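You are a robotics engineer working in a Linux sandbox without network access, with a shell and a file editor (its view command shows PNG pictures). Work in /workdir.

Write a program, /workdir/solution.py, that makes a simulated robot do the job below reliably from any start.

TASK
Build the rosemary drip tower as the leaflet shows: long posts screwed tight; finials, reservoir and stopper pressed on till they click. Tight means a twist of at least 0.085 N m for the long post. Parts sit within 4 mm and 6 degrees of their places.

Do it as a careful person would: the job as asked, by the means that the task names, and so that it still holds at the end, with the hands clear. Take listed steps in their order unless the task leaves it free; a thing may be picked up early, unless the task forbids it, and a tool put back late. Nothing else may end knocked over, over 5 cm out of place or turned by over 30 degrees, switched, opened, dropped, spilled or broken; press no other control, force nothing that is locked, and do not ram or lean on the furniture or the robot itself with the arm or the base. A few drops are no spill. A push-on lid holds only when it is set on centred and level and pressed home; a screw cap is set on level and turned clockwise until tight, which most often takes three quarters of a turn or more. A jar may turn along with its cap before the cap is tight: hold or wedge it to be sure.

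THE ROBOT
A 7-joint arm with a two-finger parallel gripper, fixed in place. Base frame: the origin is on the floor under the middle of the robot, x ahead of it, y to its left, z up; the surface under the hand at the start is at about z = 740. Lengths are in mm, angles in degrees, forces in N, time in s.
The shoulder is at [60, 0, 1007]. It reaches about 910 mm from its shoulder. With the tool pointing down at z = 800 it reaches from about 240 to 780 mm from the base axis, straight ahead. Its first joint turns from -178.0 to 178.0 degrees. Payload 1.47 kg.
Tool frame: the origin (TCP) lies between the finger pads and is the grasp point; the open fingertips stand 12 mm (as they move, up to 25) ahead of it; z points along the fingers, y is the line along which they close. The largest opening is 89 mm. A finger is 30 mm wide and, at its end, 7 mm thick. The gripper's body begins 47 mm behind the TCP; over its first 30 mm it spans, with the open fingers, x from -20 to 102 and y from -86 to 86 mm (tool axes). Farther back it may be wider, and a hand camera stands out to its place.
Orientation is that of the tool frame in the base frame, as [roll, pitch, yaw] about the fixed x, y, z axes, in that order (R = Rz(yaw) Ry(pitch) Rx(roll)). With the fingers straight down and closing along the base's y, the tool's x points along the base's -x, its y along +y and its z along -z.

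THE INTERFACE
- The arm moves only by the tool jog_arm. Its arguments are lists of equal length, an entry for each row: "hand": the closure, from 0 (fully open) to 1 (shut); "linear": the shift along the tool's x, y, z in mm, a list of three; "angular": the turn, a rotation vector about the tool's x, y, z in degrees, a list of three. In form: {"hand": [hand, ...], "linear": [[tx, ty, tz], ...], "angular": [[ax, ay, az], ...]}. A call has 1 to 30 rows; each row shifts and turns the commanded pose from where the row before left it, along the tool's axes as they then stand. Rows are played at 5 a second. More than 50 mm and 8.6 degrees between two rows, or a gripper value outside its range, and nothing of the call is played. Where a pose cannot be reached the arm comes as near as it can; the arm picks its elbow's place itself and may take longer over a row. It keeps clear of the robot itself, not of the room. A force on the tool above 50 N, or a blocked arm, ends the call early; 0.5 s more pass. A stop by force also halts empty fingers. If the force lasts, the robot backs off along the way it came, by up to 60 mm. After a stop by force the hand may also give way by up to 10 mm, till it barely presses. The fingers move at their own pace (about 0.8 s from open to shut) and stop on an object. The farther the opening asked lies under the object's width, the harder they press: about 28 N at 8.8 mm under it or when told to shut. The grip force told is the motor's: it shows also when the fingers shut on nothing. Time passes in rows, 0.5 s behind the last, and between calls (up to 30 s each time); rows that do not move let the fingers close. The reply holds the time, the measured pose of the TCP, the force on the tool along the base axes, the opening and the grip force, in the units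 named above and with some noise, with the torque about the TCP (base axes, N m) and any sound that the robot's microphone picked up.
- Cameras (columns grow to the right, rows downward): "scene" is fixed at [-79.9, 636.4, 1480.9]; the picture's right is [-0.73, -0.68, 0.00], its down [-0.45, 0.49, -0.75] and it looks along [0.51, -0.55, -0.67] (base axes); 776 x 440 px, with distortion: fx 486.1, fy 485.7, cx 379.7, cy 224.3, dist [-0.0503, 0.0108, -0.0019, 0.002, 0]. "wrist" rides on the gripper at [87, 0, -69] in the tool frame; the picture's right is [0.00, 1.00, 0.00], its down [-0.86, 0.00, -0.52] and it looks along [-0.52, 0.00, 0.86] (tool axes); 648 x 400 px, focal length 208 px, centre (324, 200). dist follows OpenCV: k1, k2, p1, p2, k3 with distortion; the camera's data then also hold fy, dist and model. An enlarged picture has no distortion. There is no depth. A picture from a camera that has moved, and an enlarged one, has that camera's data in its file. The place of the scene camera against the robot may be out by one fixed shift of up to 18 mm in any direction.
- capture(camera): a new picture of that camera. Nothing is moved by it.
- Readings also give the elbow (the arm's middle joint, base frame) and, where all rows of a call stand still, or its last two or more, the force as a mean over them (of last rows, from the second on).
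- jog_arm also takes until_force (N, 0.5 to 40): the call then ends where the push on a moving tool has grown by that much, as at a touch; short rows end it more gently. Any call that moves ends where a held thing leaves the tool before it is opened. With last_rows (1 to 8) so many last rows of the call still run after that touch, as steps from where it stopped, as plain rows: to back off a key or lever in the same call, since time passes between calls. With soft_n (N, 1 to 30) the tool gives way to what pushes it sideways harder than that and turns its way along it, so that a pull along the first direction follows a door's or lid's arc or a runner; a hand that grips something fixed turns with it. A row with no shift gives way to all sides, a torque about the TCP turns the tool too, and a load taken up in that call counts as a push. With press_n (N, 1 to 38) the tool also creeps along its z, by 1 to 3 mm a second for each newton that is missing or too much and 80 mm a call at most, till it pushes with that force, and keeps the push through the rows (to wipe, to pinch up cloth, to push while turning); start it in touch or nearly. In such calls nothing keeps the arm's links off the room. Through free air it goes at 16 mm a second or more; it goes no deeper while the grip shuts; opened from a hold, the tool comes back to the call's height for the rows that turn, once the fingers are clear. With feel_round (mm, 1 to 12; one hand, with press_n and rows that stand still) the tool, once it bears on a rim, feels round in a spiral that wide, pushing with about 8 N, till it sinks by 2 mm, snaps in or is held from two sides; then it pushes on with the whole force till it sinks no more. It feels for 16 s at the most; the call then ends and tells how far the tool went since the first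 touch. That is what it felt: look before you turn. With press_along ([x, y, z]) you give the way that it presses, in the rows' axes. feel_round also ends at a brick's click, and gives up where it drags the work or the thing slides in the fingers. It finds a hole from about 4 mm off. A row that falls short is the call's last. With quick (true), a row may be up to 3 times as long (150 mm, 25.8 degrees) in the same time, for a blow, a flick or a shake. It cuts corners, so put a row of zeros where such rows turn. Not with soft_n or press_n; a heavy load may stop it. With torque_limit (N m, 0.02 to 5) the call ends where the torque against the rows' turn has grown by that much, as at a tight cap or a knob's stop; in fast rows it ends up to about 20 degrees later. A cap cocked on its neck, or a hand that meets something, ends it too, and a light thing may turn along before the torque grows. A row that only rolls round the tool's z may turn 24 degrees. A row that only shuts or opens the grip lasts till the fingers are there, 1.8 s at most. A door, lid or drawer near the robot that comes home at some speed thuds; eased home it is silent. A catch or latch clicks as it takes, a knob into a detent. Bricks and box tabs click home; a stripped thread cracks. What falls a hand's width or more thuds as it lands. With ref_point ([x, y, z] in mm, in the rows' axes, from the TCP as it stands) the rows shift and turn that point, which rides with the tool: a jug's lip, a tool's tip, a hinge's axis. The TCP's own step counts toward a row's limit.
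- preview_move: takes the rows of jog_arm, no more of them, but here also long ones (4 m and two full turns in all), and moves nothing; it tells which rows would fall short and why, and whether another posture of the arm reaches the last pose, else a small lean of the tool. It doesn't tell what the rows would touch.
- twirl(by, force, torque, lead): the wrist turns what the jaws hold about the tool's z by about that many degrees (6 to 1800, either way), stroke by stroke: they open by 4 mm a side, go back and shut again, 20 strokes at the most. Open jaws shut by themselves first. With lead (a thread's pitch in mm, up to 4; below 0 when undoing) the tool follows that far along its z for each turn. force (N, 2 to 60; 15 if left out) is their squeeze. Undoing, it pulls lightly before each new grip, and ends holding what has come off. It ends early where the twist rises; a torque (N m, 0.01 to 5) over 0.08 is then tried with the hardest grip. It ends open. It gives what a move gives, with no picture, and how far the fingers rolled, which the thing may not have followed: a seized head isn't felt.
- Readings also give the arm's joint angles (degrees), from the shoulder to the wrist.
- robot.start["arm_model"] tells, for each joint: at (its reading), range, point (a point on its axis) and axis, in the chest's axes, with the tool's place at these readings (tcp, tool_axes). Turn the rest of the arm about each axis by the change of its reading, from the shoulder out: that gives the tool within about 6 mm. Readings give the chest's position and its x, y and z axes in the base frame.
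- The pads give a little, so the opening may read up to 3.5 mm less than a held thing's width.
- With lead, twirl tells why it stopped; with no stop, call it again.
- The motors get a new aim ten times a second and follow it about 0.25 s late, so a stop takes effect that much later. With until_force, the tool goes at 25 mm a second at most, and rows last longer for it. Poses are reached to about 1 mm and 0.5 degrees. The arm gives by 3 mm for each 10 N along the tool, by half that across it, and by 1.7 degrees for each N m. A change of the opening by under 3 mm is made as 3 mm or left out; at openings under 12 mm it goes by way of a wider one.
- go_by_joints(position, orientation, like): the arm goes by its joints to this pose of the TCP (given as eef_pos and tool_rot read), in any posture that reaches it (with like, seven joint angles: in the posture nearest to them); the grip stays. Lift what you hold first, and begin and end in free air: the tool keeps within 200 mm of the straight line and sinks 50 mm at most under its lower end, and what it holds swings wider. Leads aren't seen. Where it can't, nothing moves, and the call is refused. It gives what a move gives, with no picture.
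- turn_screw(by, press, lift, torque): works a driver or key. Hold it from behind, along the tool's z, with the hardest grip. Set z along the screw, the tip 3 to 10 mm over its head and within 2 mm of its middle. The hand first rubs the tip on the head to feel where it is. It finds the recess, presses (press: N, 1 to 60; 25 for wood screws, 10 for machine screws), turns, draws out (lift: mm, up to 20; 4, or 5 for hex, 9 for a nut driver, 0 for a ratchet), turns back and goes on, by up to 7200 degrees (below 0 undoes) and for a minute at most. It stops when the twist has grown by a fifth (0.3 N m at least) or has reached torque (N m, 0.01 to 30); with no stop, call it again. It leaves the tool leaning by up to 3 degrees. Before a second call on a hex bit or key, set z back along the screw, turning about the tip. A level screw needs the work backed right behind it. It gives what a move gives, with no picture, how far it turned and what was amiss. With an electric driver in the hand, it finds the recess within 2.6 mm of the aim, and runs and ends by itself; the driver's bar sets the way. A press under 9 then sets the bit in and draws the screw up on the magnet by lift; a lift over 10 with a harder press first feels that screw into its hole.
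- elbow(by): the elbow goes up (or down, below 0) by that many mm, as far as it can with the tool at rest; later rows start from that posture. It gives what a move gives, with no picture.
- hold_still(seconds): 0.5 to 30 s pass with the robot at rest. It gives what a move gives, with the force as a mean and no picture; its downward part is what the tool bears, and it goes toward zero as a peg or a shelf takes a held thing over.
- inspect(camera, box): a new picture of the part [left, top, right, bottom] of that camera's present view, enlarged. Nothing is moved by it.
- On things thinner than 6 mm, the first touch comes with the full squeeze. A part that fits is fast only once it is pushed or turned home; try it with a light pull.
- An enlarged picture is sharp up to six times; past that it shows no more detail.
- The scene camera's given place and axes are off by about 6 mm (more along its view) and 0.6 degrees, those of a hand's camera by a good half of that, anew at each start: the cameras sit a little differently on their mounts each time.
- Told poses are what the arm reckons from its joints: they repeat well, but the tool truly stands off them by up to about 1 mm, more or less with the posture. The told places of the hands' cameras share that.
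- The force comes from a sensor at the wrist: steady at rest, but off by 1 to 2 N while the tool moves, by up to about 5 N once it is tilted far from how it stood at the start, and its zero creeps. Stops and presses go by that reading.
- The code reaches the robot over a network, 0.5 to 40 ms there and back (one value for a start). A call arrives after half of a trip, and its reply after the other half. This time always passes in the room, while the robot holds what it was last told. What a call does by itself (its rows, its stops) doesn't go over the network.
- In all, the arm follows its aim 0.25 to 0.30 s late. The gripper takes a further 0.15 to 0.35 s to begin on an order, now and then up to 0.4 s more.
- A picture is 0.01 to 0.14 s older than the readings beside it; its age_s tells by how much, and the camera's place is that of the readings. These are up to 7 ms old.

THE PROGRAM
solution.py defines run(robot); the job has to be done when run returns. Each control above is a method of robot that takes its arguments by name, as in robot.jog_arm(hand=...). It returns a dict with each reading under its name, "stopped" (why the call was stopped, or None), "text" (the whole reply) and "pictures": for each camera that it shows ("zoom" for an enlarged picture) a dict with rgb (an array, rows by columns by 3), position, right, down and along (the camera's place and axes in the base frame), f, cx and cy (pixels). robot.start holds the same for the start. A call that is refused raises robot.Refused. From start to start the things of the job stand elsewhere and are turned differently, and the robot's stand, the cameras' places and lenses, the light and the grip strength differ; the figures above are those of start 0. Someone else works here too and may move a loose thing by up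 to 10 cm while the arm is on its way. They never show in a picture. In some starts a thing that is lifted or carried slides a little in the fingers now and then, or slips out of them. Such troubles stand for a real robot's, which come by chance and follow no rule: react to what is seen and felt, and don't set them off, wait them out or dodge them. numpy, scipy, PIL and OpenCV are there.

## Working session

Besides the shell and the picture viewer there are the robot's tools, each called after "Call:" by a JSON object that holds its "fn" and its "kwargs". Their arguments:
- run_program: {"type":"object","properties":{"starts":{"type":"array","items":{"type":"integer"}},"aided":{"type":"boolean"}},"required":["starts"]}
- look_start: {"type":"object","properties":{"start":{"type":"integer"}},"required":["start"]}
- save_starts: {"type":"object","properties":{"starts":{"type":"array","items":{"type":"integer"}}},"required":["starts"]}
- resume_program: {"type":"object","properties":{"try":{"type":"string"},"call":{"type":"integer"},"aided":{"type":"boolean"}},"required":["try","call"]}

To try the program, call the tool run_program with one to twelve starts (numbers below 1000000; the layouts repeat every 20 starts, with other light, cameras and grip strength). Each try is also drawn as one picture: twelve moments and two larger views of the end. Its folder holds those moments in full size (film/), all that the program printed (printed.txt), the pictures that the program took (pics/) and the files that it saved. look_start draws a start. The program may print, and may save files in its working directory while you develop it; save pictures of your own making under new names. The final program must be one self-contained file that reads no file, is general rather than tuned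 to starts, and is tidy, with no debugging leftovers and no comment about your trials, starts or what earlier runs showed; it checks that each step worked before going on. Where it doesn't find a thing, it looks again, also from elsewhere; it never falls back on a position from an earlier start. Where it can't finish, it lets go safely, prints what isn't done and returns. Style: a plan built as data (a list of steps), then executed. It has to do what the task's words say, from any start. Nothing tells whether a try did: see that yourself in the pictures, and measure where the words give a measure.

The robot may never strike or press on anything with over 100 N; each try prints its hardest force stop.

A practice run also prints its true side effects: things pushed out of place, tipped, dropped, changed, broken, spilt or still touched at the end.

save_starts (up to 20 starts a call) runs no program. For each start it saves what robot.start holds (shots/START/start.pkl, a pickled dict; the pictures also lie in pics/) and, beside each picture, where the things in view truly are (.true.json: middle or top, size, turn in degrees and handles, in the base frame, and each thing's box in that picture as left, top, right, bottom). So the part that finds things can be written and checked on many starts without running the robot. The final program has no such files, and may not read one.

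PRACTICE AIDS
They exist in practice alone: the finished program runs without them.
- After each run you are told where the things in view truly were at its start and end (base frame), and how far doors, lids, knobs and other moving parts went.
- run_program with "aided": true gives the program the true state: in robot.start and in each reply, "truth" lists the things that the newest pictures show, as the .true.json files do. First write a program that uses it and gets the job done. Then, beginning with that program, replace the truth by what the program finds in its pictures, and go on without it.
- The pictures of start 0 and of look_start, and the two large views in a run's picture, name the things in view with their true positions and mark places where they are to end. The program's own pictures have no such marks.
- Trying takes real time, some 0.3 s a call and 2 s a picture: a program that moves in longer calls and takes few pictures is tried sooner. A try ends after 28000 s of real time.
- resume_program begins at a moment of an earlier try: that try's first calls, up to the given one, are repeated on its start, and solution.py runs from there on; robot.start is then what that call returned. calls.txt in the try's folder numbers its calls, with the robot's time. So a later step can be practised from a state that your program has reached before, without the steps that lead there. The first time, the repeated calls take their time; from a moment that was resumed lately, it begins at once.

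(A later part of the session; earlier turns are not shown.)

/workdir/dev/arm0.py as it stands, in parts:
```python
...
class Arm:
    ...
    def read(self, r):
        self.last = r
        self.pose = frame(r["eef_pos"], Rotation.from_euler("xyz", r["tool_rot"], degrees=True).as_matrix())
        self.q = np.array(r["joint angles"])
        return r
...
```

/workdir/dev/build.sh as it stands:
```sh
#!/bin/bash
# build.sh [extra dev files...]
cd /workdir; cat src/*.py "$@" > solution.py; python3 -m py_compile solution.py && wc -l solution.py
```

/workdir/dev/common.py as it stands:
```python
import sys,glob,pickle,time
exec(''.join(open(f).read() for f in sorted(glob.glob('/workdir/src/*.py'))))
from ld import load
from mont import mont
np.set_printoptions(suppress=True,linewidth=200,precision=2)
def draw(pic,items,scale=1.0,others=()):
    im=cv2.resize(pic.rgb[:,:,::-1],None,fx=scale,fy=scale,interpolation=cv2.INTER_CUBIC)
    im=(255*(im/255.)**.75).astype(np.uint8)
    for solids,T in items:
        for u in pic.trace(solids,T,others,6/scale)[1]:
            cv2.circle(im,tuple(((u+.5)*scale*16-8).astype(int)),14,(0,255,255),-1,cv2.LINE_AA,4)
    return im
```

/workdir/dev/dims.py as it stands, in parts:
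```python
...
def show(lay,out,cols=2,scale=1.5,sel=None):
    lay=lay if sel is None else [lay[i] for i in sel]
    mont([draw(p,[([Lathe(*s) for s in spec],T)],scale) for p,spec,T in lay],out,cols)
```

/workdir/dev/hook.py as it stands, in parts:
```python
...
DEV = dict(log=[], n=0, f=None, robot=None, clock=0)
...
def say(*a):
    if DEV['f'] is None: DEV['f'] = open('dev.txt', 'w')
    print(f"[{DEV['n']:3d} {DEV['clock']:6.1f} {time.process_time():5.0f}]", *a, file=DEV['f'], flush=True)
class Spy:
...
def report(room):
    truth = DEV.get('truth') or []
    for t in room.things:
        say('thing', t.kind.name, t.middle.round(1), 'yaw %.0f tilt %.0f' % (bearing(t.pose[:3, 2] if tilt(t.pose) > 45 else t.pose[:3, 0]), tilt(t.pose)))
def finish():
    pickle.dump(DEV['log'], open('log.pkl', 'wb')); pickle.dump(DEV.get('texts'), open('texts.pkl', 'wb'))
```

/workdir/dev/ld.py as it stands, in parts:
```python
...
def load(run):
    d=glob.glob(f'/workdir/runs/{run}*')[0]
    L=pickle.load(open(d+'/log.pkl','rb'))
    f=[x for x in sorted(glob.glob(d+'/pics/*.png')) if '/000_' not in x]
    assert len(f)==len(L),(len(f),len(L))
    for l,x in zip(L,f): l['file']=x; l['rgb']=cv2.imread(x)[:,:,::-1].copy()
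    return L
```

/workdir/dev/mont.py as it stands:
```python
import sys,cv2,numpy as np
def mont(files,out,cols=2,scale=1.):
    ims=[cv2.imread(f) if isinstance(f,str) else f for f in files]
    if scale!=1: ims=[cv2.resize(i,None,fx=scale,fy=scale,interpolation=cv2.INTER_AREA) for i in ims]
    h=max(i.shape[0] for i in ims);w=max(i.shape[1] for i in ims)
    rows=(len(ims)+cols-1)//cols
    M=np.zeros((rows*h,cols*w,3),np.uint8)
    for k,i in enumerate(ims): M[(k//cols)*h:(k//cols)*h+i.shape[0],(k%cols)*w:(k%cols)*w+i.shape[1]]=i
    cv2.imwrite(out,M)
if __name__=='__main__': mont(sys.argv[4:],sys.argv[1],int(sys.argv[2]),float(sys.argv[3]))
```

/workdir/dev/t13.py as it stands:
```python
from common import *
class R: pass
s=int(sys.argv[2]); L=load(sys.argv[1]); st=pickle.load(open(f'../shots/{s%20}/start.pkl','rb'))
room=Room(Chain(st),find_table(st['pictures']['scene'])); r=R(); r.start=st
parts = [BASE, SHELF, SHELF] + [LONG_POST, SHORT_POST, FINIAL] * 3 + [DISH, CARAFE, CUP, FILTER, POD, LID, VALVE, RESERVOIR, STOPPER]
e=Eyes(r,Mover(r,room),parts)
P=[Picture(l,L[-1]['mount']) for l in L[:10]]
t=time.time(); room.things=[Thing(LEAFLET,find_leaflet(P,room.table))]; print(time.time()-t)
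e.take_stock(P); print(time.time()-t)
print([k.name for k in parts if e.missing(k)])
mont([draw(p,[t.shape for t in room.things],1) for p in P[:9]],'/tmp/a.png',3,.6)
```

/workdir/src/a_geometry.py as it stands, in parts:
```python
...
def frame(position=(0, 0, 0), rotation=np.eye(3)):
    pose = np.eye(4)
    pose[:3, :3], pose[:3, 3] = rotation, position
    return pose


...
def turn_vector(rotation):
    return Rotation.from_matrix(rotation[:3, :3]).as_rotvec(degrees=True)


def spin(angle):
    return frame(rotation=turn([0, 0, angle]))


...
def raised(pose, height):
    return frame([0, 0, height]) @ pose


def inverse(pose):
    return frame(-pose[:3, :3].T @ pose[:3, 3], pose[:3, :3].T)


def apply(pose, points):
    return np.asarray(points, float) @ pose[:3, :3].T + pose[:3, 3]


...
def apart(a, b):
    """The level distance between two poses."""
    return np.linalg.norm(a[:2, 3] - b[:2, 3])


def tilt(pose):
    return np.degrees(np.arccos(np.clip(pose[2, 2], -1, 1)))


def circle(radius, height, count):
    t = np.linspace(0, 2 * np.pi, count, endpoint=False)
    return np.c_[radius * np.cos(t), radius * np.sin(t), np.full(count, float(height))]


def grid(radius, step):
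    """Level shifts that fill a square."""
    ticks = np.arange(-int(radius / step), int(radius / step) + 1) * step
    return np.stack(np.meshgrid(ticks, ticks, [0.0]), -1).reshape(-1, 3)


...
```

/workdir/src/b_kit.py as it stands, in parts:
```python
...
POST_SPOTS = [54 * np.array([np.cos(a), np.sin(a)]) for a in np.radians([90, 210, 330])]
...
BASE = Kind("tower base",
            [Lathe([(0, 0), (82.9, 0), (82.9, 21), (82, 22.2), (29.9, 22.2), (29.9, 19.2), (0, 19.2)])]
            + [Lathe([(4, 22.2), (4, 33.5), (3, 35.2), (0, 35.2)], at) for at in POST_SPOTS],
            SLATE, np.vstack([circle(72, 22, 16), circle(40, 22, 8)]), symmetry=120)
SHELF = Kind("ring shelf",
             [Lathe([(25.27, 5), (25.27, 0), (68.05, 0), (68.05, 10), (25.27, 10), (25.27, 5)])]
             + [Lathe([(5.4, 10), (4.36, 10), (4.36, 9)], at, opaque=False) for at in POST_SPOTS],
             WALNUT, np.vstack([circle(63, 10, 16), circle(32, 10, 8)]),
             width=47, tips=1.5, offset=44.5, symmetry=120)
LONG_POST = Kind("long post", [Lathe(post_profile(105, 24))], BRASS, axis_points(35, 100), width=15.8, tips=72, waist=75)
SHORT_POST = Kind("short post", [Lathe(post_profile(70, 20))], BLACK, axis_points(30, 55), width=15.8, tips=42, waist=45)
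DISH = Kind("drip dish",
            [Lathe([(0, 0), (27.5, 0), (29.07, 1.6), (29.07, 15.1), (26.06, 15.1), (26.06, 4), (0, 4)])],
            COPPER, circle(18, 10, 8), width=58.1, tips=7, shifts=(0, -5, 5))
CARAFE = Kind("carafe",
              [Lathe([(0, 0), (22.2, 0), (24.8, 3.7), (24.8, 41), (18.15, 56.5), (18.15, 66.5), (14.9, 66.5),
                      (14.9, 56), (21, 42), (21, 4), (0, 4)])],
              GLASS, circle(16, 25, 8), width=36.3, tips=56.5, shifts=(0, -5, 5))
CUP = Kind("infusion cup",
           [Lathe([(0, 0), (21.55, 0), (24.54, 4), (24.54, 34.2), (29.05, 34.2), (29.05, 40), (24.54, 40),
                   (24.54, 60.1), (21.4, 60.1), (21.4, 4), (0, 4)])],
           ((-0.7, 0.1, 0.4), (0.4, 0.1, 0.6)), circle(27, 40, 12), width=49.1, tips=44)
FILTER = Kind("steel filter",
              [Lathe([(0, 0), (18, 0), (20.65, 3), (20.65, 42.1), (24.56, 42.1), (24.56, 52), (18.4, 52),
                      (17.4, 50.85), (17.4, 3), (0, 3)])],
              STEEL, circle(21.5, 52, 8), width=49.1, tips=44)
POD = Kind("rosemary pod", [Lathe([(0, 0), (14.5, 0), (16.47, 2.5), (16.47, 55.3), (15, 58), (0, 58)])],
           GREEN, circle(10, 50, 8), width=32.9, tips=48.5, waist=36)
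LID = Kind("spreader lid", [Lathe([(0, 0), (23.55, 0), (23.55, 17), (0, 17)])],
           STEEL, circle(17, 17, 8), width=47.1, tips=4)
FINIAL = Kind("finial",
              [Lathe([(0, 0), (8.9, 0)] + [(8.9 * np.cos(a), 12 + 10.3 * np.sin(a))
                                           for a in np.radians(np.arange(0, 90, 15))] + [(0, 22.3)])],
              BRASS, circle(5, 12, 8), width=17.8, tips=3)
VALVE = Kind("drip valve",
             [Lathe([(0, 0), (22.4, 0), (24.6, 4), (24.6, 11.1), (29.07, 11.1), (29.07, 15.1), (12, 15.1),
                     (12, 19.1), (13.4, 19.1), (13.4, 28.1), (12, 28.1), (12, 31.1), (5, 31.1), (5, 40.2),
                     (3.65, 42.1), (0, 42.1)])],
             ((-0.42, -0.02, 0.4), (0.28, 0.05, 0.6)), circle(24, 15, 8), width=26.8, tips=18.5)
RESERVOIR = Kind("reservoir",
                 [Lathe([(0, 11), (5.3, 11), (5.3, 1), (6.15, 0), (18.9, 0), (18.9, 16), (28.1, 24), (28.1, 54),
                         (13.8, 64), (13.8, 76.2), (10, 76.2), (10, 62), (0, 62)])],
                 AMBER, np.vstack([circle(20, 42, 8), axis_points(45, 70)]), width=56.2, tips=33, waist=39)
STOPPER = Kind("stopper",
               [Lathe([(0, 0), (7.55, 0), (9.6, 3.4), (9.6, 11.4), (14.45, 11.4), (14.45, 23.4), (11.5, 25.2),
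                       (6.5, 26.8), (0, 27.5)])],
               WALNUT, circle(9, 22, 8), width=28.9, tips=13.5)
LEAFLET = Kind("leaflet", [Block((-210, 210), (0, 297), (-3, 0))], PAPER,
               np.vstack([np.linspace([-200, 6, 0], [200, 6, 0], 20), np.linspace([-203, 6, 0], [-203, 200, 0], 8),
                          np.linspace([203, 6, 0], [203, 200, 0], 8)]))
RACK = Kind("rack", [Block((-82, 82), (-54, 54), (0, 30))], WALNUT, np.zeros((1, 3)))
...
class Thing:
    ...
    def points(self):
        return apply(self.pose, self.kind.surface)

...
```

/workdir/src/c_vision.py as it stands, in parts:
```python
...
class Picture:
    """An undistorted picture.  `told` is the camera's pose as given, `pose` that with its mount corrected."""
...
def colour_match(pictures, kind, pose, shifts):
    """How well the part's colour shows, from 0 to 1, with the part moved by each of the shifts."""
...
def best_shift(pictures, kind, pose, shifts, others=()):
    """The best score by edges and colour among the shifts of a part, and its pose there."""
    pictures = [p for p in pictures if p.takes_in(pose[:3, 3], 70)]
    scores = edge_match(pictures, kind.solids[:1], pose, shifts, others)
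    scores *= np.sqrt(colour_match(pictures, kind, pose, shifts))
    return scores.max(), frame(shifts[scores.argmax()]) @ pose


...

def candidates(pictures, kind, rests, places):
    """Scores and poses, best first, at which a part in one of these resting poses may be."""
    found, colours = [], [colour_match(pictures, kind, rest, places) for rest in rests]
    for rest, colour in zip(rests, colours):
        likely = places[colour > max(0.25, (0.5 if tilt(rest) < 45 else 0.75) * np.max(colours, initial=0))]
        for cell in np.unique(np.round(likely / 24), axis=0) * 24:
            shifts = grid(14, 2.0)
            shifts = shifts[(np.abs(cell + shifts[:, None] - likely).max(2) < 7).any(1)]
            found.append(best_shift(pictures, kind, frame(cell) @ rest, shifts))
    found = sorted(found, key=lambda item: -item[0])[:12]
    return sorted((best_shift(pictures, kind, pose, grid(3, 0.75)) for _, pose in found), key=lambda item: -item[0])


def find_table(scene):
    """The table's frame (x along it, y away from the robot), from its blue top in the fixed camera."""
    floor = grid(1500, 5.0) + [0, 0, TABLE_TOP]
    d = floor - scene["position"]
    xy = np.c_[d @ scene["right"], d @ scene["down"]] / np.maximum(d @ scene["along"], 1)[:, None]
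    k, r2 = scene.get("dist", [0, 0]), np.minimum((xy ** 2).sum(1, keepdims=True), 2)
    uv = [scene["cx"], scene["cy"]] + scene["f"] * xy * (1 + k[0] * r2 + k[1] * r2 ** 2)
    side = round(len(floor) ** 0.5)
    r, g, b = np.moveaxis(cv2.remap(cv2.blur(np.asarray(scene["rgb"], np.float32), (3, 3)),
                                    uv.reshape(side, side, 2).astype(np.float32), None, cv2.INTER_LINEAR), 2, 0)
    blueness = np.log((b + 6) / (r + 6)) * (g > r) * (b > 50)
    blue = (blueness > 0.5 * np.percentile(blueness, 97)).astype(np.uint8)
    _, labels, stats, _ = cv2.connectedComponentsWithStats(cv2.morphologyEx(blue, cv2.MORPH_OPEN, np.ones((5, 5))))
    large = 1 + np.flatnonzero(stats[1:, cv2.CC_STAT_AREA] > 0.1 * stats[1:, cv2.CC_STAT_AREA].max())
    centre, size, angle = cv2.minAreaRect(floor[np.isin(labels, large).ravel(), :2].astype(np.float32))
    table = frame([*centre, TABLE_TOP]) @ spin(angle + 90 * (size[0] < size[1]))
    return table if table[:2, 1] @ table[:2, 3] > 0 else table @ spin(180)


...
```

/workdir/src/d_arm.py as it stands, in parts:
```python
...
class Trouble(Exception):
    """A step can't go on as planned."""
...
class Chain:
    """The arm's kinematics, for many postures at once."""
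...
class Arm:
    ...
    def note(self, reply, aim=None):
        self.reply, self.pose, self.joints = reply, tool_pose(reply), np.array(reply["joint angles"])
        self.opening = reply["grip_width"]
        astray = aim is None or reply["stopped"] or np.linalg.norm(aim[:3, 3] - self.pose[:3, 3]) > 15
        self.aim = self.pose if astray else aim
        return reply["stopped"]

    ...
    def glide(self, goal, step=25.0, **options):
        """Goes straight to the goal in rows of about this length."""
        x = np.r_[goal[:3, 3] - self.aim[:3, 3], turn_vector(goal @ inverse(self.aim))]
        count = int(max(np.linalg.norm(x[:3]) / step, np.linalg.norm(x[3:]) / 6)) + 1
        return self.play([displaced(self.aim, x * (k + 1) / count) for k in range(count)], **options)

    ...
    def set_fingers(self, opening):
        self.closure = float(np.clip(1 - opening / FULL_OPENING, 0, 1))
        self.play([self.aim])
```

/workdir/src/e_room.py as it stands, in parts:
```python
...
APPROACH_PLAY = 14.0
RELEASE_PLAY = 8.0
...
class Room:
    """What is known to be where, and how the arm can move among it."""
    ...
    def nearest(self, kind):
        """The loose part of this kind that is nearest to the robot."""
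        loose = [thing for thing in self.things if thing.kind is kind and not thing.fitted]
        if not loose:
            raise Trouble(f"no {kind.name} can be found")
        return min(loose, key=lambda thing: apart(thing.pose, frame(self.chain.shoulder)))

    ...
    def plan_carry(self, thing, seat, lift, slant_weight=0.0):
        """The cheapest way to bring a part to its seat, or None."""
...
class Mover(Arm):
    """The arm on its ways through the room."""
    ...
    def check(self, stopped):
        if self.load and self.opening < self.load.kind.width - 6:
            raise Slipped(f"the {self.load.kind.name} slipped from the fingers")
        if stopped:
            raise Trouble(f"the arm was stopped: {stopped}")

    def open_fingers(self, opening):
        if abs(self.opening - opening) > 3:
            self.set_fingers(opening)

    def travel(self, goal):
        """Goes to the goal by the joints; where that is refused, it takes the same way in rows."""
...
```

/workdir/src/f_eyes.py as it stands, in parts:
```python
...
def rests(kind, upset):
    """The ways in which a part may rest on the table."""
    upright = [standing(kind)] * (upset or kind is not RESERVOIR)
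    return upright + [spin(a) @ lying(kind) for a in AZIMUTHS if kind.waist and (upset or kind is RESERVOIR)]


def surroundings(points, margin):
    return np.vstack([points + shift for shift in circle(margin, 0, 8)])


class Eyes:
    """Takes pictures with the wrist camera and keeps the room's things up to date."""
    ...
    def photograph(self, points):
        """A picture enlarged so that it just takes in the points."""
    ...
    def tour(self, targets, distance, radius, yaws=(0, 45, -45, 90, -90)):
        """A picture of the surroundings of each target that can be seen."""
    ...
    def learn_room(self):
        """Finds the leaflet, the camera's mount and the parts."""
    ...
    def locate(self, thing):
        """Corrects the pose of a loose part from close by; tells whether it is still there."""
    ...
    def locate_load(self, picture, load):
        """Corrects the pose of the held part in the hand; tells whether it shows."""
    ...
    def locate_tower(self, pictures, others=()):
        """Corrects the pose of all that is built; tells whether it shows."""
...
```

```bash
cd /workdir; python3 - <<'E'
s=open('src/c_vision.py').read()
a=s.index("def candidates("); b=s.index("def find_table(")
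s=s[:a]+'''def candidates(pictures, kind, rests, places):
    """Scores and poses, best first, at which a part in one of these resting poses may be."""
    colours = np.array([colour_match(pictures, kind, rest, places) for rest in rests])
    found = []
    while colours.max(initial=0) > 0.25 and len(found) < 50 + 5 * len(rests):
        rest, place = np.unravel_index(colours.argmax(), colours.shape)
        found.append(best_shift(pictures, kind, frame(places[place]) @ rests[rest], grid(14, 2.0)))
        colours[rest, np.abs(places - places[place]).max(1) < 15] = 0
    found = sorted(found, key=lambda item: -item[0])[:12]
    return sorted((best_shift(pictures, kind, pose, grid(3, 0.75)) for _, pose in found), key=lambda item: -item[0])


'''+s[b:]
open('src/c_vision.py','w').write(s)
E
cd dev; python3 t13.py 010_start3 3; python3 t13.py 010_start10 10; python3 t13.py 010_start19 19
cd ..; cat > src/g_work.py <<'E'
# ---------------------------------------------------------------- working

TOUCH = 6.0


@dataclass
class Step:
    name: str
    kind: Kind
    on: tuple               # the parts that carry it
    height: float           # of its foot above the table
    entry: float            # how far it goes into or over them
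    finish: str = "rest"    # rest, screw or click
    at: tuple = (0, 0)      # its place on them


class Builder:
    def __init__(self, robot, plan):
        self.robot = robot
        self.room = Room(Chain(robot.start), find_table(robot.start["pictures"]["scene"]))
        self.mover = Mover(robot, self.room)
        self.eyes = Eyes(robot, self.mover, [BASE] + [step.kind for step in plan])
        self.built = {}

    def prepare(self):
        self.mover.check(self.mover.glide(raised(self.mover.aim, max(1080 - self.mover.aim[2, 3], 0))))
        self.eyes.learn_room()
        base = self.built["base"] = self.room.nearest(BASE)
        base.fitted = True
        target = apply(base.pose, [0, 0, BASE.height])
        self.eyes.locate_tower(self.eyes.tour([target], 240, 100, (60,)) + self.eyes.tour([target], 240, 100, (-60,)))

    def seat(self, step):
        base = self.built["base"].pose
        middle = np.mean([apply(self.built[name].pose, [*step.at, 0]) for name in step.on], axis=0)
        return frame([*middle[:2], base[2, 3] + step.height], base[:3, :3])

    def hover(self, step):
        """How far above its seat the part, and later the empty hand, is clear of the tower."""
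        seat = self.seat(step)
        top = max(t.points[:, 2].max() for t in self.built.values() if apart(t.pose, seat) < 70)
        return max(top + 18 - seat[2, 3], Thing(step.kind, seat).lift)

    def pick(self, thing, carry):
        mover, kind = self.mover, thing.kind
        mover.open_fingers(kind.width + APPROACH_PLAY)
        mover.travel(raised(thing.pose @ carry.grip, thing.lift))
        if not self.eyes.locate(thing):
            raise Trouble(f"the {kind.name} isn't where it was")
        tool = thing.pose @ carry.grip
        mover.check(mover.glide(raised(tool, thing.lift - 15)))
        mover.check(mover.glide(tool, 5, until_force=8))
        mover.set_fingers(0)
        mover.load = Thing(kind, inverse(mover.pose) @ thing.pose)
        self.room.things.remove(thing)
        mover.check(None)
        mover.check(mover.glide(raised(tool, thing.lift), 15))

    def bring(self, step, carry):
        """Takes the held part over its seat; returns the tool's pose with the part seated."""
        mover, load, lift = self.mover, self.mover.load, self.hover(step)

        def place():
            return self.seat(step) @ spin(carry.turn) @ inverse(load.pose)

        mover.travel(raised(place(), lift))
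        entrance = apply(self.seat(step), circle(max(step.kind.radius, 45), step.entry, 12))
        picture = self.eyes.photograph(np.vstack([surroundings(apply(mover.pose, load.points[::5]), 8), entrance]))
        if not self.eyes.locate_load(picture, load):
            raise Trouble(f"the {step.kind.name} doesn't show in the hand")
        if not self.eyes.locate_tower([picture], [(step.kind.solids, self.eyes.tool(picture) @ load.pose)]):
            raise Trouble("the tower doesn't show")
        mover.check(mover.glide(raised(place(), lift - 3)))
        return place()

    def lower(self, place, entry):
        """Lowers the held part till it touches; returns how far above its place it ends."""
        mover = self.mover
        if not mover.glide(raised(place, entry + 4), 5, until_force=TOUCH):
            mover.glide(raised(place, -3), max(1.0, (entry + 7) / 29), until_force=TOUCH)
        mover.check(None)
        return mover.pose[2, 3] - place[2, 3]

    def let_go(self, lift):
        mover, load = self.mover, self.mover.load
        thing, mover.load = Thing(load.kind, mover.pose @ load.pose), None
        mover.set_fingers(load.kind.width + RELEASE_PLAY)
        self.room.things.append(thing)
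        mover.check(mover.glide(raised(mover.aim, lift), 15))
        return thing


E
cat > src/h_plan.py <<'E'
# ---------------------------------------------------------------- the plan

LONG_POSTS = tuple(f"long post {n}" for n in (1, 2, 3))
SHORT_POSTS = tuple(f"short post {n}" for n in (1, 2, 3))
PLAN = [
    *(Step(name, LONG_POST, ("base",), 22.2, 13, "screw", at) for name, at in zip(LONG_POSTS, POST_SPOTS)),
    Step("drip dish", DISH, ("base",), 19.2, 3),
    Step("carafe", CARAFE, ("drip dish",), 23.2, 11),
    Step("lower shelf", SHELF, LONG_POSTS, 127.2, 24),
    Step("infusion cup", CUP, ("lower shelf",), 103.0, 34),
    Step("steel filter", FILTER, ("infusion cup",), 121.0, 42),
    Step("rosemary pod", POD, ("steel filter",), 124.0, 49),
    Step("spreader lid", LID, ("rosemary pod",), 173.0, 9),
    *(Step(name, SHORT_POST, (post,), 137.2, 14) for name, post in zip(SHORT_POSTS, LONG_POSTS)),
    Step("upper shelf", SHELF, SHORT_POSTS, 207.2, 20),
    *(Step(f"finial {n}", FINIAL, (post,), 217.2, 10, "click") for n, post in enumerate(SHORT_POSTS, 1)),
    Step("drip valve", VALVE, ("upper shelf",), 206.1, 11),
    Step("reservoir", RESERVOIR, ("drip valve",), 237.2, 11, "click"),
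    Step("stopper", STOPPER, ("reservoir",), 302.0, 11.4, "click"),
]


E
cat >> dev/hook.py <<'E'
def save_state(b, tag):
    names = {id(t): n for n, t in b.built.items()}
    st = dict(things=[(t.kind.name, t.pose, t.fitted, names.get(id(t))) for t in b.room.things], mount=b.eyes.mount, camera=b.eyes.camera, table=b.room.table, closure=b.mover.closure, aim=b.mover.aim,
              start={k: v for k, v in DEV['start'].items() if k in ('arm_model', 'chest position', 'eef_pos', 'tool_rot')}, lens=(b.eyes.lens.f, b.eyes.lens.centre), n=DEV['n'], load=b.mover.load and (b.mover.load.kind.name, b.mover.load.pose))
    DEV.setdefault('states', {})[DEV['n']] = st
    pickle.dump(DEV['states'], open('states.pkl', 'wb')); say('=== STATE', tag)
def make_builder(robot):
    if 'STATE' not in globals():
        DEV['start'] = robot.start
        return Builder(robot, PLAN)
    st = pickle.loads(zlib.decompress(base64.b64decode(STATE)))
    kinds = {k.name: k for k in globals().values() if isinstance(k, Kind)}
    DEV['start'], DEV['n'] = st['start'], st['n']
    b = Builder.__new__(Builder); b.robot = robot
    b.room = Room(Chain(st['start']), st['table']); b.mover = Mover(robot, b.room); b.mover.closure, b.mover.aim = st['closure'], st['aim']
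    b.mover.load = st['load'] and Thing(kinds[st['load'][0]], st['load'][1])
    e = b.eyes = Eyes.__new__(Eyes); e.robot, e.mover, e.room, e.parts = robot, b.mover, b.room, [BASE] + [s.kind for s in PLAN]
    e.lens = Picture(dict(right=[1, 0, 0], down=[0, 1, 0], along=[0, 0, 1], position=[0, 0, 0], rgb=np.zeros((400, 648, 3), np.uint8), f=st['lens'][0], cx=st['lens'][1][0] + .5, cy=st['lens'][1][1] + .5))
    e.camera, e.mount, b.built = st['camera'], st['mount'], {}
    for kind, pose, fitted, name in st['things']:
        b.room.things.append(Thing(kinds[kind], pose, fitted))
        if name: b.built[name] = b.room.things[-1]
    return b
E
cat > dev/state.py <<'E'
# state.py RUN CALL -> dev/st.py
import sys,glob,pickle,zlib,base64
S=pickle.load(open(glob.glob(f'/workdir/runs/{sys.argv[1]}*')[0]+'/states.pkl','rb'))
open('/workdir/dev/st.py','w').write('STATE = %r\n'%base64.b64encode(zlib.compress(pickle.dumps(S[int(sys.argv[2])]))).decode())
E
cat > dev/r2.py <<'E'
def run(robot):
    robot = Spy(robot)
    try:
        b = make_builder(robot); m = b.mover
        if not b.built:
            b.prepare(); report(b.room); say('mount', b.eyes.mount[:3, 3], turn_vector(b.eyes.mount)); save_state(b, 'prepared')
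        step = PLAN[0]
        thing = b.room.nearest(step.kind)
        carry = b.room.plan_carry(thing, b.seat(step), b.hover(step), 1.0)
        say('carry', carry.cost, 180 - tilt(carry.grip))
        b.pick(thing, carry)
        place = b.bring(step, carry)
        say('short', b.lower(place, step.entry)); save_state(b, 'lowered')
        for k in range(3):
            r = robot.twirl(by=360, force=20, torque=0.13, lead=1.25); m.note(r); say(r['text'])
            say('short', m.pose[2, 3] - place[2, 3])
        b.let_go(80)
        b.eyes.photograph(surroundings(Thing(step.kind, b.seat(step)).points, 10))
    except Exception:
        print(traceback.format_exc()[-600:])
    finish()
E
dev/build.sh dev/hook.py dev/r2.py
```

```text
1.684697151184082
18.359586000442505
[]
1.6135404109954834
17.754558563232422
[]
1.5417883396148682
17.582298755645752
[]
1327 solution.py
```

Call:
{"fn": "run_program", "kwargs": {"starts": [3]}}

```text
start 3: the program ran to its end; ended at 75 s after 40 calls; force stops 0; side effects: none; picture: runs/011_start3/film.png
truly, at the start (base frame, mm): tower base middle [300.0, 301.0, 757.0], turned 146.0 degrees; short post middle [188.0, 580.0, 791.0], turned -46.0 degrees; short post middle [226.0, 540.0, 791.0], turned -46.0 degrees; short post middle [263.0, 501.0, 791.0], turned -46.0 degrees; ring shelf middle [589.0, 274.0, 745.0], turned -53.0 degrees; ring shelf middle [783.0, 232.0, 745.0], turned 47.0 degrees; drip dish middle [24.0, 481.0, 747.0], turned -52.0 degrees; small carafe middle [153.0, 463.0, 773.0], turned 71.0 degrees; infusion cup middle [90.0, 399.0, 770.0], turned -47.0 degrees; steel filter middle [76.0, 635.0, 766.0], turned -88.0 degrees; rosemary pod middle [460.0, 350.0, 769.0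], turned 76.0 degrees; spreader lid middle [572.0, 98.0, 748.0], turned -61.0 degrees; drip valve middle [472.0, 183.0, 761.0], turned -88.0 degrees; long post middle [227.0, 618.0, 810.0], turned -46.0 degrees; finial middle [373.0, 488.0, 751.0], turned 86.0 degrees; long post middle [265.0, 578.0, 810.0], turned -46.0 degrees
truly, at the end (base frame, mm): tower base middle [300.0, 301.0, 757.0], turned 146.0 degrees; short post middle [188.0, 580.0, 791.0], turned -46.0 degrees; short post middle [226.0, 540.0, 791.0], turned -46.0 degrees; short post middle [263.0, 501.0, 791.0], turned -46.0 degrees; ring shelf middle [589.0, 274.0, 745.0], turned -53.0 degrees; ring shelf middle [783.0, 232.0, 745.0], turned 47.0 degrees; drip dish middle [24.0, 481.0, 747.0], turned -52.0 degrees; small carafe middle [153.0, 463.0, 773.0], turned 71.0 degrees; infusion cup middle [90.0, 399.0, 770.0], turned -47.0 degrees; steel filter middle [76.0, 635.0, 766.0], turned -88.0 degrees; rosemary pod middle [460.0, 350.0, 769.0], turned 76.0 degrees; long post middle [227.0, 618.0, 810.0], turned -46.0 degrees; finial middle [373.0, 488.0, 751.0], turned 86.0 degrees; long post middle [265.0, 578.0, 810.0], turned -46.0 degrees; finial middle [265.0, 680.0, 751.0], turned 138.0 degrees; long post middle [303.0, 538.0, 810.0], turned -46.0 degrees
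('thing', t.kind.name, t.middle.round(1), 'yaw %.0f tilt %.0f' % (bearing(t.pose[:3, 2] if tilt(t.pose) > 45 else t.pose[:3, 0]), tilt(t.pose)))
                              ^^^^^^^^
  File "solution.py", line 335, in middle
    return apply(self.pose, [0, 0, self.kind.height / 2])
  File "solution.py", line 60, in apply
    return np.asarray(points, float) @ pose[:3, :3].T + pose[:3, 3]
           ~~~~~~~~~~^^^^^^^^^^^^^^^
ValueError: setting an array element with a sequence. The requested array has an inhomogeneous shape after 1 dimensions. The detected shape was (3,) + inhomogeneous part.
```

```bash
cd /workdir; sed -i 's/    for t in room.things:\n        say(.thing//' dev/hook.py; python3 - <<'E'
s=open('dev/hook.py').read()
s=s.replace("t.middle.round(1), 'yaw","(t.pose[:3, 3] if t.kind in (LEAFLET, RACK) else t.middle).round(1), 'yaw")
open('dev/hook.py','w').write(s)
E
dev/build.sh dev/hook.py dev/r2.py; tail -22 runs/011_start3/dev.txt | cut -c1-170
```

```text
1327 solution.py
[  1    1.3     0]   jog_arm 3  [458.1, 60.0, 1080.6] F [0.0, 0.1, 0.0] w 88.9  {"joints allow a turn about the tool's z of": [340.0, -60.0]} 
[  2    3.6     1]   go_by_joints 0  [490.9, 33.2, 1155.0] F [-0.2, -0.1, 0.1] w 88.9   [ 42 -23 -28 110 -16  76 -71]
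[  3    5.8     1]   go_by_joints 0  [577.3, -31.8, 1088.3] F [0.0, -0.1, 0.0] w 88.9   [ -2  -6  -1 109   0  60   0]
[  5    8.3     1]   go_by_joints 0  [424.3, 97.7, 1088.5] F [-0.1, -0.3, -0.1] w 88.9   [ 14 -34   0 133   0  64   0]
[  7   10.1     1]   go_by_joints 0  [288.3, 219.7, 1088.5] F [-0.1, 0.2, 0.0] w 88.9   [ 43 -46   0 140   0  69  -1]
[  9   11.9     1]   go_by_joints 0  [166.4, 354.3, 1089.3] F [0.1, 0.6, 0.0] w 88.9   [ 71 -35   2 134   1  64  -1]
[ 11   13.6     1]   go_by_joints 0  [36.9, 506.5, 1088.4] F [-0.3, 0.3, 0.1] w 88.9   [ 89  -8   3 111   1  60  -1]
[ 13   15.4     2]   go_by_joints 0  [193.3, 644.8, 1074.0] F [0.0, 0.6, -0.5] w 88.9   [77 17  2 87 -1 52  0]
[ 15   17.9     2]   go_by_joints 0  [337.0, 544.2, 1087.2] F [-0.4, 0.6, -0.5] w 88.9   [61 13  2 87 -1 63  0]
[ 17   19.8     2]   go_by_joints 0  [472.1, 402.2, 1087.9] F [0.1, -0.1, -0.2] w 88.9   [50  6 -6 96  1 62  0]
[ 19   22.2     2]   go_by_joints 0  [612.2, 269.7, 1088.1] F [-0.1, 0.2, -0.5] w 88.9   [26 14  0 86  0 64  0]
[ 21   23.9     3]   go_by_joints 0  [713.7, 125.0, 1074.5] F [0.0, -0.2, 0.1] w 88.9   [11 18  0 85  0 52  0]
[ 23   35.1     9]   go_by_joints 0  [593.4, 277.4, 899.6] F [0.0, 0.2, -0.4] w 88.9   [ 30  28  -3  90   1  62 134]
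[ 25   37.5    10]   go_by_joints 0  [624.5, 293.5, 835.2] F [-0.3, 0.0, -0.2] w 88.9   [28 40  0 82  1 58 90]
[ 27   39.9    10]   go_by_joints 0  [593.5, 277.7, 900.5] F [0.0, 0.0, 0.1] w 88.9   [26 28  2 90 -1 62 46]
[ 29   43.0    11]   go_by_joints 0  [530.9, 245.0, 834.4] F [0.1, 0.2, -0.3] w 88.9   [ 31  16  -4 145  -4 -21   4]
[ 31   46.3    11]   go_by_joints 0  [593.4, 277.5, 899.1] F [0.0, 0.0, -0.2] w 88.9   [ 26  28   2  90  -1  62 -44]
[ 33   48.8    12]   go_by_joints 0  [562.3, 261.3, 835.2] F [-0.3, 0.2, -0.1] w 88.9   [ 27  27   0 103   0  50 -90]
[ 35   51.3    12]   go_by_joints 0  [593.0, 277.4, 899.1] F [-0.2, -0.2, 0.0] w 88.9   [  28   29    0   90    0   62 -135]
[ 37   69.8    29]   go_by_joints 0  [326.2, 232.6, 910.7] F [-0.1, 0.5, -0.2] w 88.9   [ 32 -21   0 149  22  50 -92]
[ 39   74.7    29]   go_by_joints 0  [228.9, 310.5, 910.3] F [-0.1, -0.3, 0.2] w 88.9   [ 67 -21   3 149 -20  50  92]
```

Call:
{"fn": "run_program", "kwargs": {"starts": [3]}}

```text
start 3: the program ran to its end; ended at 194 s after 58 calls; force stops 0; side effects: none; picture: runs/012_start3/film.png
truly, at the start (base frame, mm): tower base middle [300.0, 301.0, 757.0], turned 146.0 degrees; short post middle [188.0, 580.0, 791.0], turned -46.0 degrees; short post middle [226.0, 540.0, 791.0], turned -46.0 degrees; short post middle [263.0, 501.0, 791.0], turned -46.0 degrees; ring shelf middle [589.0, 274.0, 745.0], turned -53.0 degrees; ring shelf middle [783.0, 232.0, 745.0], turned 47.0 degrees; drip dish middle [24.0, 481.0, 747.0], turned -52.0 degrees; small carafe middle [153.0, 463.0, 773.0], turned 71.0 degrees; infusion cup middle [90.0, 399.0, 770.0], turned -47.0 degrees; steel filter middle [76.0, 635.0, 766.0], turned -88.0 degrees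; rosemary pod middle [460.0, 350.0, 769.0], turned 76.0 degrees; spreader lid middle [572.0, 98.0, 748.0], turned -61.0 degrees; drip valve middle [472.0, 183.0, 761.0], turned -88.0 degrees; long post middle [227.0, 618.0, 810.0], turned -46.0 degrees; finial middle [373.0, 488.0, 751.0], turned 86.0 degrees; long post middle [265.0, 578.0, 810.0], turned -46.0 degrees
truly, at the end (base frame, mm): tower base middle [301.0, 301.0, 757.0], turned 145.0 degrees; short post middle [188.0, 580.0, 791.0], turned -46.0 degrees; short post middle [226.0, 540.0, 791.0], turned -46.0 degrees; short post middle [263.0, 501.0, 791.0], turned -46.0 degrees; ring shelf middle [589.0, 274.0, 745.0], turned -53.0 degrees; ring shelf middle [783.0, 232.0, 745.0], turned 47.0 degrees; drip dish middle [24.0, 481.0, 747.0], turned -52.0 degrees; small carafe middle [153.0, 463.0, 773.0], turned 71.0 degrees; infusion cup middle [90.0, 399.0, 770.0], turned -47.0 degrees; steel filter middle [76.0, 635.0, 766.0], turned -88.0 degrees; rosemary pod middle [460.0, 350.0, 769.0], turned 76.0 degrees; spreader lid middle [572.0, 98.0, 748.0], turned -61.0 degrees; drip valve middle [472.0, 183.0, 761.0], turned -88.0 degrees; long post middle [227.0, 617.0, 810.0], turned -46.0 degrees; finial middle [373.0, 488.0, 751.0], turned 86.0 degrees; long post middle [265.0, 578.0, 810.0], turned -46.0 degrees
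```

```bash
cd /workdir; tail -n +20 runs/012_start3/dev.txt | cut -c1-420
cat > dev/show.py <<'E'
# show.py RUN scale cols n n n ... -> /tmp/a.png  (overlays of fits)
import sys,glob,pickle,cv2,numpy as np
from mont import mont
d=glob.glob(f'/workdir/runs/{sys.argv[1]}*')[0]
L=pickle.load(open(d+'/log.pkl','rb'))
F=[x for x in sorted(glob.glob(d+'/pics/*.png')) if '/000_' not in x][-len(L):]
out=[]; want=[int(a) for a in sys.argv[4:]]
for l,f in zip(L,F):
    if l['n'] in want or not want:
        im=cv2.imread(f); im=(255*(im/255.)**.8).astype(np.uint8)
        for k,uv in enumerate(l.get('fits',[])[-3:]):
            for u in uv: cv2.circle(im,tuple((u*16).astype(int)),20,[(0,255,255),(255,0,255),(0,255,0)][k],-1,cv2.LINE_AA,4)
        cv2.putText(im,str(l['n']),(5,25),0,.9,(0,0,255),2); out.append(im)
mont(out,'/tmp/a.png',int(sys.argv[3]),float(sys.argv[2]))
E
cd dev; python3 show.py 012_start3 .55 3 38 40 43 49 58
```

```text
[ 37   70.6    29]   go_by_joints 0  [325.8, 233.2, 910.7] F [0.0, 0.7, 0.0] w 88.9   [ 33 -21   0 149  22  50 -93]
[ 39   75.5    29]   go_by_joints 0  [227.9, 310.7, 910.8] F [0.2, -0.3, 0.1] w 88.9   [ 67 -21   3 149 -20  50  91]
[ 40   75.5    29] thing leaflet [533.6 493.5 743.5] yaw -132 tilt 60
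[ 40   75.5    29] thing tower base [299.9 300.9 750.1] yaw 25 tilt 0
[ 40   75.5    29] thing ring shelf [587.9 273.6 744.9] yaw 67 tilt 0
[ 40   75.5    29] thing ring shelf [782.6 232.  744.9] yaw 48 tilt 0
[ 40   75.5    29] thing short post [263.  500.  790.9] yaw 0 tilt 0
[ 40   75.5    29] thing short post [187.4 579.7 791. ] yaw 0 tilt 0
[ 40   75.5    29] thing short post [225.2 539.9 791. ] yaw 0 tilt 0
[ 40   75.5    29] thing long post [302.2 537.2 810.4] yaw 0 tilt 0
[ 40   75.5    29] thing long post [226.7 617.  810.5] yaw 0 tilt 0
[ 40   75.5    29] thing long post [264.3 577.1 810.4] yaw 0 tilt 0
[ 40   75.5    29] thing rack [244.8 558.5 740. ] yaw 134 tilt 0
[ 40   75.5    29] thing spreader lid [571.6  98.  748.5] yaw 0 tilt 0
[ 40   75.5    29] thing steel filter [ 75.9 634.2 766. ] yaw 0 tilt 0
[ 40   75.5    29] thing infusion cup [ 89.8 398.7 770.3] yaw 0 tilt 0
[ 40   75.5    29] thing drip valve [471.  182.8 761.1] yaw 0 tilt 0
[ 40   75.5    29] thing finial [372.4 487.4 751.1] yaw 0 tilt 0
[ 40   75.5    29] thing stopper [518.   23.6 753.7] yaw 0 tilt 0
[ 40   75.5    29] thing drip dish [ 24.  479.8 747.6] yaw 0 tilt 0
[ 40   75.5    29] thing rosemary pod [458.9 349.3 769. ] yaw 0 tilt 0
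[ 40   75.5    29] thing finial [368.2 105.6 751.2] yaw 0 tilt 0
[ 40   75.5    29] thing finial [264.5 679.2 751.1] yaw 0 tilt 0
[ 40   75.5    29] thing carafe [152.5 462.3 773.1] yaw 0 tilt 0
[ 40   75.5    29] thing reservoir [654.4 -11.  768. ] yaw -49 tilt 90
[ 40   75.5    29] mount [0.65 6.2  4.17] [ 0.07 -0.05  0.26]
[ 40   75.5    29] === STATE prepared
[ 40   75.5    29] carry 0.030268143807501965 0.0
[ 41   77.7    29]   jog_arm 1  [228.2, 310.7, 910.8] F [0.0, -0.3, -0.2] w 30.0  {"joints allow a turn about the tool's z of": [110.0, -300.0]} 
[ 42   80.8    30]   go_by_joints 0  [302.8, 537.4, 926.6] F [-0.2, -0.1, -0.2] w 30.0   [62 25  4 91 -2 64 -8]
[ 43   80.8    30]    fit fit_loose found 0.88 shift [0.04 0.33 0.07] turn [0. 0. 0.]
[ 44   82.0    30]   jog_arm 1  [302.9, 537.7, 912.0] F [-0.1, 0.3, -0.2] w 30.0  {"joints allow a turn about the tool's z of": [210.0, -190.0]} 
[ 45   85.3    30]   jog_arm 14 {'until_force': 8} [303.1, 537.2, 842.6] F [-0.4, -0.2, -0.1] w 30.0  {"joints allow a turn about the tool's z of": [210.0, -200.0]} 
[ 46   86.7    30]   jog_arm 1  [303.0, 537.3, 842.8] F [-0.4, 0.1, 0.1] w 16.0  {"joints allow a turn about the tool's z of": [210.0, -200.0]} 
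[ 47   88.5    30]   jog_arm 6  [303.0, 537.5, 925.1] F [0.0, -0.1, -2.0] w 16.0  {"joints allow a turn about the tool's z of": [210.0, -190.0]} 
[ 48   90.5    30]   go_by_joints 0  [277.1, 349.2, 941.1] F [-0.3, 0.1, -1.7] w 16.0   [ 58  -9   0 132   0  58   2]
[ 49   90.5    30]    fit locate_load found 0.89 shift [-0.54 -0.29 -0.  ] turn [ 0.12  0.36 -0.  ]
[ 49   90.5    30]    fit locate_tower found 0.71 shift [ 0.06 -0.57  0.07] turn [0.   0.   0.19]
[ 50   91.7    30]   jog_arm 1  [277.0, 348.8, 938.6] F [-0.3, 0.3, -1.6] w 16.0  {"joints allow a turn about the tool's z of": [170.0, -180.0]} 
[ 51   94.8    30]   jog_arm 13 {'until_force': 6.0} [277.4, 349.4, 875.6] F [-0.3, 0.5, -1.8] w 16.0  {"joints allow a turn about the tool's z of": [170.0, -180.0]} 
[ 52   98.5    30]   jog_arm 21 {'until_force': 6.0} [276.8, 349.3, 863.6] F [-0.5, -0.3, -0.2] w 16.0 stopped in row 16: the force on the tool changed by as much as was asked; the commanded pose now lies on the row's line, as far along as the tool got {"joints allow a turn about the tool's z of": [170.0, -170.0], 'stopped in row 16': "the force on the tool changed by as much as was asked; the commanded pose now lies
[ 52   98.5    30] short 5.490353120259556
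[ 52   98.5    30] === STATE lowered
[ 53  126.8    30]   twirl 0 {'by': 360, 'force': 20, 'torque': 0.13, 'lead': 1.25} [276.8, 349.4, 862.9] F [-0.3, 0.3, -0.2] w 25.1  {'fingers rolled': 360.0, 'strokes': 4} 
[ 53  126.8    30] clock: 126.8
eef_pos: [276.8, 349.4, 862.9]
tool_rot: [179.5, -0.3, 54.9]
force: [-0.3, 0.3, -0.2]
mean force: [-0.26, 0.36, -0.2]
torque: [-0.04, -0.05, 0.0]
grip_width: 25.1
grasp_force: 0.1
joint angles: [45.1, -2.4, 13.2, 138.4, 0.0, 43.7, 3.4]
elbow: [79.1, 35.9, 1301.9]
chest position: [-0.1, 0.1, 1007.1]
chest axes: [[1.0, 0.0, 0.0], [0.0, 1.0, 0.0], [0.0, 0.0, 1.0]]
fingers rolled: 360.0
strokes: 4
[ 53  126.8    30] short 4.79035312025951
[ 54  155.4    30]   twirl 0 {'by': 360, 'force': 20, 'torque': 0.13, 'lead': 1.25} [276.9, 349.4, 861.9] F [-0.4, 0.1, 0.1] w 25.1  {'fingers rolled': 360.0, 'strokes': 4} 
[ 54  155.4    30] clock: 155.4
eef_pos: [276.9, 349.4, 861.9]
tool_rot: [179.4, -1.2, 54.9]
force: [-0.4, 0.1, 0.1]
mean force: [-0.24, 0.02, 0.04]
torque: [-0.01, -0.06, 0.0]
grip_width: 25.1
grasp_force: 0.0
joint angles: [38.1, -2.9, 20.3, 139.2, 0.5, 42.4, 3.2]
elbow: [76.2, 35.8, 1301.9]
chest position: [-0.1, 0.1, 1007.1]
chest axes: [[1.0, 0.0, 0.0], [0.0, 1.0, 0.0], [0.0, 0.0, 1.0]]
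fingers rolled: 360.0
strokes: 4
[ 54  155.4    30] short 3.7903531202595104
[ 55  191.5    30]   twirl 0 {'by': 360, 'force': 20, 'torque': 0.13, 'lead': 1.25} [276.7, 348.9, 861.4] F [-0.4, -0.1, -0.4] w 25.1 the twist at the wrist rose to the torque asked for {'fingers rolled': 331.0, 'strokes': 5} 
[ 55  191.5    30] clock: 191.5
eef_pos: [276.7, 348.9, 861.4]
tool_rot: [179.4, -1.2, 63.0]
force: [-0.4, -0.1, -0.4]
mean force: [-0.43, 0.03, -0.09]
torque: [0.02, -0.06, 0.0]
grip_width: 25.1
grasp_force: 0.1
joint angles: [34.2, -3.1, 24.1, 139.5, 1.1, 42.1, -5.5]
elbow: [74.1, 35.8, 1302.0]
chest position: [-0.1, 0.1, 1007.1]
chest axes: [[1.0, 0.0, 0.0], [0.0, 1.0, 0.0], [0.0, 0.0, 1.0]]
fingers rolled: 331.0
strokes: 5
stopped: the twist at the wrist rose to the torque asked for
[ 55  191.5    30] short 3.2903531202595104
[ 56  192.3    30]   jog_arm 1  [276.6, 348.9, 861.4] F [-0.2, 0.0, 0.0] w 25.1  {"joints allow a turn about the tool's z of": [180.0, -170.0]} 
[ 57  194.0    30]   jog_arm 6  [275.8, 349.0, 941.3] F [-0.6, 0.1, -0.2] w 25.1  {"joints allow a turn about the tool's z of": [200.0, -170.0]} 
```

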